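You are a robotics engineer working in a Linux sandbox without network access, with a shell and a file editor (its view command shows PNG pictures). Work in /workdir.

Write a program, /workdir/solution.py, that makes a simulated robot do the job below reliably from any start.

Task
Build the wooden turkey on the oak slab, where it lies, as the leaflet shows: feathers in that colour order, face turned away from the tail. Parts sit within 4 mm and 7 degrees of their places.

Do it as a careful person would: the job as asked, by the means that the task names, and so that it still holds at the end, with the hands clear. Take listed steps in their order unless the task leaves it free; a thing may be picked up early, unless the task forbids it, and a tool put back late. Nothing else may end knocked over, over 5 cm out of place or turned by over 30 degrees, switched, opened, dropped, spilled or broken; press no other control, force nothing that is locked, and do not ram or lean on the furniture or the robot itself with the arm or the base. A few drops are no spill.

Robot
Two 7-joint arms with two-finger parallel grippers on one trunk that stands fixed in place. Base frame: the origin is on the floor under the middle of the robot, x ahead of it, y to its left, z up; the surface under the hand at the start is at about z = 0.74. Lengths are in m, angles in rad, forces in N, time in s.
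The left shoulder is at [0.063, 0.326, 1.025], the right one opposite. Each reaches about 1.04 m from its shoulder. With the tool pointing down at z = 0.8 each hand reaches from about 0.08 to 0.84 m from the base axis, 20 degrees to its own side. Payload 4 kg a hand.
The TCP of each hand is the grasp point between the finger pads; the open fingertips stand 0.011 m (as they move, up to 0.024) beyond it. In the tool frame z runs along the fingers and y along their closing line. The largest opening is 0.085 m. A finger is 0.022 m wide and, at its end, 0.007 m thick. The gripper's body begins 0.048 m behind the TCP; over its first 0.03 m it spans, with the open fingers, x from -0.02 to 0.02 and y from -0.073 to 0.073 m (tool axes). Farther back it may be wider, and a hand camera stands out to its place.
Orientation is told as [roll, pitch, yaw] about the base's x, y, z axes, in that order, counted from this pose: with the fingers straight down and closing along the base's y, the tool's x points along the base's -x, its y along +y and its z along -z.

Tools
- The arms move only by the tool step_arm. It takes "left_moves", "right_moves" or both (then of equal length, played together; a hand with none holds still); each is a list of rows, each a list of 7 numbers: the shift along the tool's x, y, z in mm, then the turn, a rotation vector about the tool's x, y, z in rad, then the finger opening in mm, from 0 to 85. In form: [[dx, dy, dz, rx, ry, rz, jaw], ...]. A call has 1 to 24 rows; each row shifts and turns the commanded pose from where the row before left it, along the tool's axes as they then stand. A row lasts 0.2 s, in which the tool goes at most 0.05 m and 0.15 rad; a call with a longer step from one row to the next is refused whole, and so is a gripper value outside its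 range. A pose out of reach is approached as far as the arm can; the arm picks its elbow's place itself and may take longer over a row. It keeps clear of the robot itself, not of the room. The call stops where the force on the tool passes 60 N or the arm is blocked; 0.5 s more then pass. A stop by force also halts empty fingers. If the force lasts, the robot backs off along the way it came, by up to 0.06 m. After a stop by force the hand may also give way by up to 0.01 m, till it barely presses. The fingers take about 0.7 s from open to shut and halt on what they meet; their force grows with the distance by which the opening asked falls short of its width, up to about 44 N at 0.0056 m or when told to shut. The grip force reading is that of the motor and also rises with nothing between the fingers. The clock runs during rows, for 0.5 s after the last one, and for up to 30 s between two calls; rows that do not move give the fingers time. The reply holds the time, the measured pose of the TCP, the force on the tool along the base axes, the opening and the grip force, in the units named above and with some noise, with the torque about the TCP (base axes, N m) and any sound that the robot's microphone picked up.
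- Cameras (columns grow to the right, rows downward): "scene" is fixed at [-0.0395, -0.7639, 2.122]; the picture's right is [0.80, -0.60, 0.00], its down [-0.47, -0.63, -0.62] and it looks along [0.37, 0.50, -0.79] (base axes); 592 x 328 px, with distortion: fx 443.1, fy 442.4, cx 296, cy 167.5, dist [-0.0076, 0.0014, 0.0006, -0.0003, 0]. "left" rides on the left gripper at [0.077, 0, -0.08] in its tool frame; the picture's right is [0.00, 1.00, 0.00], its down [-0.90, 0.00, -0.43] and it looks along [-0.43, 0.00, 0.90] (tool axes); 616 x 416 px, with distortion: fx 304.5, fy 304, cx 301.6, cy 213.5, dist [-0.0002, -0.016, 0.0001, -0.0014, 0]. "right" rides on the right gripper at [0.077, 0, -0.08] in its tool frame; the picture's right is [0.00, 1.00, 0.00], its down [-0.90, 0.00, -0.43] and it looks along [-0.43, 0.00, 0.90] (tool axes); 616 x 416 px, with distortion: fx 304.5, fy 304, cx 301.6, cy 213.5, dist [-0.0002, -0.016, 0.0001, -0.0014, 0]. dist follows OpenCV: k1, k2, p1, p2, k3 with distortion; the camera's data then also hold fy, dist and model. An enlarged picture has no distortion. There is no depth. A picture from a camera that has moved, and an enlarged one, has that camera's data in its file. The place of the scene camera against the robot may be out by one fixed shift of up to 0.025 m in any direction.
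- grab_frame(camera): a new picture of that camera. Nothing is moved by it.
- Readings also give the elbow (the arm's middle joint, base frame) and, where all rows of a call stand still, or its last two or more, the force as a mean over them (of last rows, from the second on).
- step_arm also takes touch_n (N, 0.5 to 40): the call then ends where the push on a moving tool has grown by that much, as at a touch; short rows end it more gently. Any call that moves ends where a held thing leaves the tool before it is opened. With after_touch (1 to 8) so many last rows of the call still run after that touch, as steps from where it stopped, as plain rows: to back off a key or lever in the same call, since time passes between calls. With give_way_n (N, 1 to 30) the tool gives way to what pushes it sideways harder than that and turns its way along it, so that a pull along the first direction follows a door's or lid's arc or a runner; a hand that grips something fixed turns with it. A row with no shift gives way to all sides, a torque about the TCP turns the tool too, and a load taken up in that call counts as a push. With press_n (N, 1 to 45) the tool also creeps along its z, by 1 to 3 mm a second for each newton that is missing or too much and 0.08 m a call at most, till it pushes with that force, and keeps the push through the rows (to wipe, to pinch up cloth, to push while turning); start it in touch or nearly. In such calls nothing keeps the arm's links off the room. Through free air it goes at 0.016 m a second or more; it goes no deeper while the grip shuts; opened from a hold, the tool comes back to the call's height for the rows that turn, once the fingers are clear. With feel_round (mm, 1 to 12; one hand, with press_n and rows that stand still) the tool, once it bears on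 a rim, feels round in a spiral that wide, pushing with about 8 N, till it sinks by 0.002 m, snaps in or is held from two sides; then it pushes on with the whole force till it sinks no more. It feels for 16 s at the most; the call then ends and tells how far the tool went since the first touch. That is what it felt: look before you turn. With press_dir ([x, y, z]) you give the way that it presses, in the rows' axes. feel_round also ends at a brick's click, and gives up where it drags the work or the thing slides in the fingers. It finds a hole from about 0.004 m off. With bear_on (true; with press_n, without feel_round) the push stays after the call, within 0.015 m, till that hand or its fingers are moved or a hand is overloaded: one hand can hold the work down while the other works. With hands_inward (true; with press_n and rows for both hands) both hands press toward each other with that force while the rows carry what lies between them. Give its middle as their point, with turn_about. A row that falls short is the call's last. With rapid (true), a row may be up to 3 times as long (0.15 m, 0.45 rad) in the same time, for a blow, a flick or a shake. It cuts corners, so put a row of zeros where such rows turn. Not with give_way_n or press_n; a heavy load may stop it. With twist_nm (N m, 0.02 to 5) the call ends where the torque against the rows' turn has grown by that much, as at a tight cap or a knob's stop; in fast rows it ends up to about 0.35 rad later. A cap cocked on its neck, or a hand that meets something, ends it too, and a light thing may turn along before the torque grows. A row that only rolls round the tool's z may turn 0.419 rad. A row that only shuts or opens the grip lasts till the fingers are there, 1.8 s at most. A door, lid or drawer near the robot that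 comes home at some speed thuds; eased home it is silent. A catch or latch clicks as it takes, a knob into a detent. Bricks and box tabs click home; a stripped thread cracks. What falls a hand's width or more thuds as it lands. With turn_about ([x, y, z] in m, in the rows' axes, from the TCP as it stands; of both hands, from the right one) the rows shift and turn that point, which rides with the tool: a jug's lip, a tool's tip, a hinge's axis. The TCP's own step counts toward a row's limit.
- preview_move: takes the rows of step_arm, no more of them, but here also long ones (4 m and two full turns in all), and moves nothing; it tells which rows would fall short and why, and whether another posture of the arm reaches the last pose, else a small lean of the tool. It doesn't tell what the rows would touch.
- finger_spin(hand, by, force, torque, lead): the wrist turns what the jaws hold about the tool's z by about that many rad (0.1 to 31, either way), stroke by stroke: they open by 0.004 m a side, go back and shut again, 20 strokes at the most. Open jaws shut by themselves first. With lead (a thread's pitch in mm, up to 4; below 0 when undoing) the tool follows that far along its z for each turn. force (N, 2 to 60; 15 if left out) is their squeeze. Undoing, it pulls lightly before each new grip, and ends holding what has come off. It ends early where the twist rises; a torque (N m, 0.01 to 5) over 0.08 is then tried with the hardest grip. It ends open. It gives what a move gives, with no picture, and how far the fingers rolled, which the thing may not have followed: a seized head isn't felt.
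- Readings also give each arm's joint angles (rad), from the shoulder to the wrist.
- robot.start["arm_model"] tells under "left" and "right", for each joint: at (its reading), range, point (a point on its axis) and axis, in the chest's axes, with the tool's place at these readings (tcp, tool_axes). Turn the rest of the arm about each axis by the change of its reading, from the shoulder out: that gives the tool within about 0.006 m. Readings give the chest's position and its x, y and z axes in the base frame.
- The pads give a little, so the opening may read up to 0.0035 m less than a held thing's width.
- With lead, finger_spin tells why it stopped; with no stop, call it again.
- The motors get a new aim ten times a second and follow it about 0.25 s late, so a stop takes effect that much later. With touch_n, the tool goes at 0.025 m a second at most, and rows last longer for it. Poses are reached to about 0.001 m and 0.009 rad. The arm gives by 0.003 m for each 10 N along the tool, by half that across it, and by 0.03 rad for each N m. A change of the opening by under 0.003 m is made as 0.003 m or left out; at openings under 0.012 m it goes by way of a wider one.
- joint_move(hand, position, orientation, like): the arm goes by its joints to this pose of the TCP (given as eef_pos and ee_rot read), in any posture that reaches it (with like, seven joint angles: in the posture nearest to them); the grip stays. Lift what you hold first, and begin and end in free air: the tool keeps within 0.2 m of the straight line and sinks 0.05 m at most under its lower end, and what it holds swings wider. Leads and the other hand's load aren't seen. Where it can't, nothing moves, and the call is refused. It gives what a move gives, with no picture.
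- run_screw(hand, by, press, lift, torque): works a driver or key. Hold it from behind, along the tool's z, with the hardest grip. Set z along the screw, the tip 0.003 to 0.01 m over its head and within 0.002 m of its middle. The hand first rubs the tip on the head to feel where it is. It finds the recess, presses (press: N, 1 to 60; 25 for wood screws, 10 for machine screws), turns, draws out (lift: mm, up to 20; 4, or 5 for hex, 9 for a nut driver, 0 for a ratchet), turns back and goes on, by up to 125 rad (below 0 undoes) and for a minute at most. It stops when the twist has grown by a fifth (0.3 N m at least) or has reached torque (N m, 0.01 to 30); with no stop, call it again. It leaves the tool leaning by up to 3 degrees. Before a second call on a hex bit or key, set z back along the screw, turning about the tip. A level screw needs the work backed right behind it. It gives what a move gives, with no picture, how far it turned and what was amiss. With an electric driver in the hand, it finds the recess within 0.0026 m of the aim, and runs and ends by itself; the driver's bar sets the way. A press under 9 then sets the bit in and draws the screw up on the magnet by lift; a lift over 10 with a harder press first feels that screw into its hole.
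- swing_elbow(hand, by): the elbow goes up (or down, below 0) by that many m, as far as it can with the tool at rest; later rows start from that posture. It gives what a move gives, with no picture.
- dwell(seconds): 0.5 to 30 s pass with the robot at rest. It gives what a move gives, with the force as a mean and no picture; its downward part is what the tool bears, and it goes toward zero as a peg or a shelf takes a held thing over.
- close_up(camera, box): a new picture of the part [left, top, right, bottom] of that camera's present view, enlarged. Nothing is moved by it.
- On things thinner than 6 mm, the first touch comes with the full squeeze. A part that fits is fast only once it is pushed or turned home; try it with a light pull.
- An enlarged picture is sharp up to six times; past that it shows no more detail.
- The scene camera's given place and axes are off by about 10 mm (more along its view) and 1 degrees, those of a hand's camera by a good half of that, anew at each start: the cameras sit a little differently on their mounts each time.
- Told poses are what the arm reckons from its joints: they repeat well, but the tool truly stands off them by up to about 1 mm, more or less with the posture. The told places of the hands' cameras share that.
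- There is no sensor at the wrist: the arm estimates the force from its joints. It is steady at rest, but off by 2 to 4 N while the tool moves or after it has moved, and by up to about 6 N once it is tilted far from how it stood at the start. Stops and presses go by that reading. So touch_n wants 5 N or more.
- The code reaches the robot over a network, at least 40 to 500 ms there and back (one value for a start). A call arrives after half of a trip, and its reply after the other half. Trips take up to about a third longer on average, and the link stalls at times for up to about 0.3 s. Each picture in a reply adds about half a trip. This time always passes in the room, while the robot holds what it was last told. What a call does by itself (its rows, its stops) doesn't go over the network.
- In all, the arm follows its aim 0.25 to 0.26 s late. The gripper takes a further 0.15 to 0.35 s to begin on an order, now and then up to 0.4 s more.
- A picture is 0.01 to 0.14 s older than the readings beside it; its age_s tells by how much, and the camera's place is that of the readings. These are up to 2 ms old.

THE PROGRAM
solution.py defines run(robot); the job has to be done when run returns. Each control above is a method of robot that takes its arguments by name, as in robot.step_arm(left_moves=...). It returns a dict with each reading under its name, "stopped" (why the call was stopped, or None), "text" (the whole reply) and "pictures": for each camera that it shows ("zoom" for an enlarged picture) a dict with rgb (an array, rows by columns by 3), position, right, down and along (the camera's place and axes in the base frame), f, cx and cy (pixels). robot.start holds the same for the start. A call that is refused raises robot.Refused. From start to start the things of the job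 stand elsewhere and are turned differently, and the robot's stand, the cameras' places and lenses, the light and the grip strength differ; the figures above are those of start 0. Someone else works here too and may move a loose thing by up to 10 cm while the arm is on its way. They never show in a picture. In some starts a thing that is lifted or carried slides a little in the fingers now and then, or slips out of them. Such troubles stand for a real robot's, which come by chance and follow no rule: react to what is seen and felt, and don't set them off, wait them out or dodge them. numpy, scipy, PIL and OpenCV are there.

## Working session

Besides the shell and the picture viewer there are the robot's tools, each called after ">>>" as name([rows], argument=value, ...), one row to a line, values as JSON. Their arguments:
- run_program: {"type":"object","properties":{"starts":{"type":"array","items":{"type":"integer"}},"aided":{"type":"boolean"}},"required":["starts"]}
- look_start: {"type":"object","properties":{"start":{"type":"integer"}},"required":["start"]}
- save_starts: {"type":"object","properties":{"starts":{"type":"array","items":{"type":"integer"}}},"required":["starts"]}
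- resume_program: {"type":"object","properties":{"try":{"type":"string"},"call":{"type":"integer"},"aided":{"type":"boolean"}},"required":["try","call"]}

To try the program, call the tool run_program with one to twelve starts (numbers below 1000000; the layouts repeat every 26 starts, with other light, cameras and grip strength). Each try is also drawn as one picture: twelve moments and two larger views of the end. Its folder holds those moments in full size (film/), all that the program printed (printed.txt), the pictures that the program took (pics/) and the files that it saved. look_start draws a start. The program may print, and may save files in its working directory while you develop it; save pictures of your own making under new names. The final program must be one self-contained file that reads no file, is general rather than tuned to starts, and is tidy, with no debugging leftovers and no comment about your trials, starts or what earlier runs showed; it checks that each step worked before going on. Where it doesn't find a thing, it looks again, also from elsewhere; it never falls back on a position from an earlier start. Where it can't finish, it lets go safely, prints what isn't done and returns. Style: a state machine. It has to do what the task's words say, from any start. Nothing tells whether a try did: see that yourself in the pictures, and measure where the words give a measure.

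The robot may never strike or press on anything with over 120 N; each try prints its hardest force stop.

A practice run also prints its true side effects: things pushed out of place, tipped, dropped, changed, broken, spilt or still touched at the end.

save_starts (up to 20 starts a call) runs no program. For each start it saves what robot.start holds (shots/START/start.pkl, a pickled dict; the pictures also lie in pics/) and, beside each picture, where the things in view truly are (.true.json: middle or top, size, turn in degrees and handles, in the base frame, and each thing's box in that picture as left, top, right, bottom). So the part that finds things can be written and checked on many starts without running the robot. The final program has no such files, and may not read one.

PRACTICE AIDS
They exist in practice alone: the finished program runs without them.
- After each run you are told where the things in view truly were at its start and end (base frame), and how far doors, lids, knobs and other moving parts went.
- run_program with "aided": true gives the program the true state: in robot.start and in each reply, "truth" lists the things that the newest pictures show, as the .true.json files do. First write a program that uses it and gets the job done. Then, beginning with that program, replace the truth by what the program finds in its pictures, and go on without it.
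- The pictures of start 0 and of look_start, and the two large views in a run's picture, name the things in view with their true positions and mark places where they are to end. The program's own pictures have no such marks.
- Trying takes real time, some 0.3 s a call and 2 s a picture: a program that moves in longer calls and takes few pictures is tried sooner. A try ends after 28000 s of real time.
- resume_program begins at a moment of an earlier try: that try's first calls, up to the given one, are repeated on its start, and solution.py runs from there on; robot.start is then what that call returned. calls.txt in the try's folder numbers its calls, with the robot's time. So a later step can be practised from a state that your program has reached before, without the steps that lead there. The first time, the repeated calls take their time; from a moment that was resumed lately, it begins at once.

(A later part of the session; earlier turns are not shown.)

```bash
cd /workdir && wc -l solution.py && cmp solution.py plain_032.py && echo same && python3 -m py_compile solution.py && ls runs | grep '^032' && ls runs/032_start178 && grep -nE "open\(|truth|np\.load|pickle|imread|imwrite" solution.py | head
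```

```text
2415 solution.py
same
032_start175
032_start176
032_start177
032_start178
032_start179
032_start180
032_start181
032_start182
032_start183
032_start184
032_start185
032_start186
calls.txt
film
film.png
pics
printed.txt
solution.py
```

View /workdir/runs/032_start178/film.png

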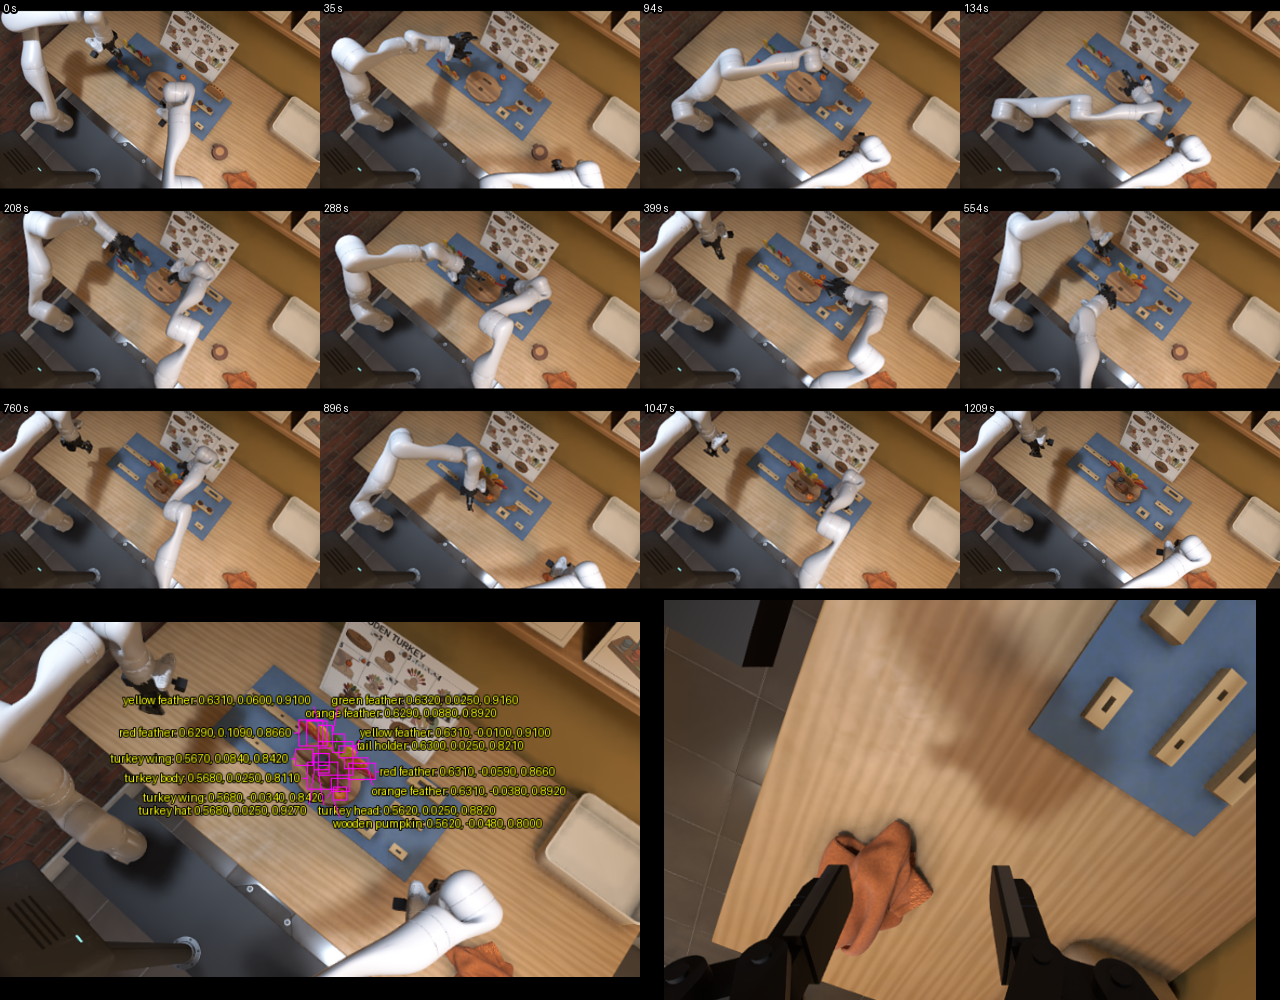

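```bash
cd /workdir && cmp solution.py runs/032_start178/solution.py && echo identical; for s in 177 178 182 186; do echo "== $s"; cat runs/032_start$s/printed.txt | head -30; done
```

```text
identical
== 177
pick: the head slipped out of the right hand
pick: the fingers shut to 16.8 mm on the head
pick: the fingers shut to 17.6 mm on the head
== 178
carry: the left arm refused a move: it found no way there; nothing moved
carry: the wing slipped out of the left hand
hand_over: the head slipped out of the right hand
== 182
pick: the body is not where it was
pick: no way to bring the body to its place
pick: no way to bring the body to its place
decide: the body gets no nearer to its place
== 186
pick: the pumpkin is not where it was
```

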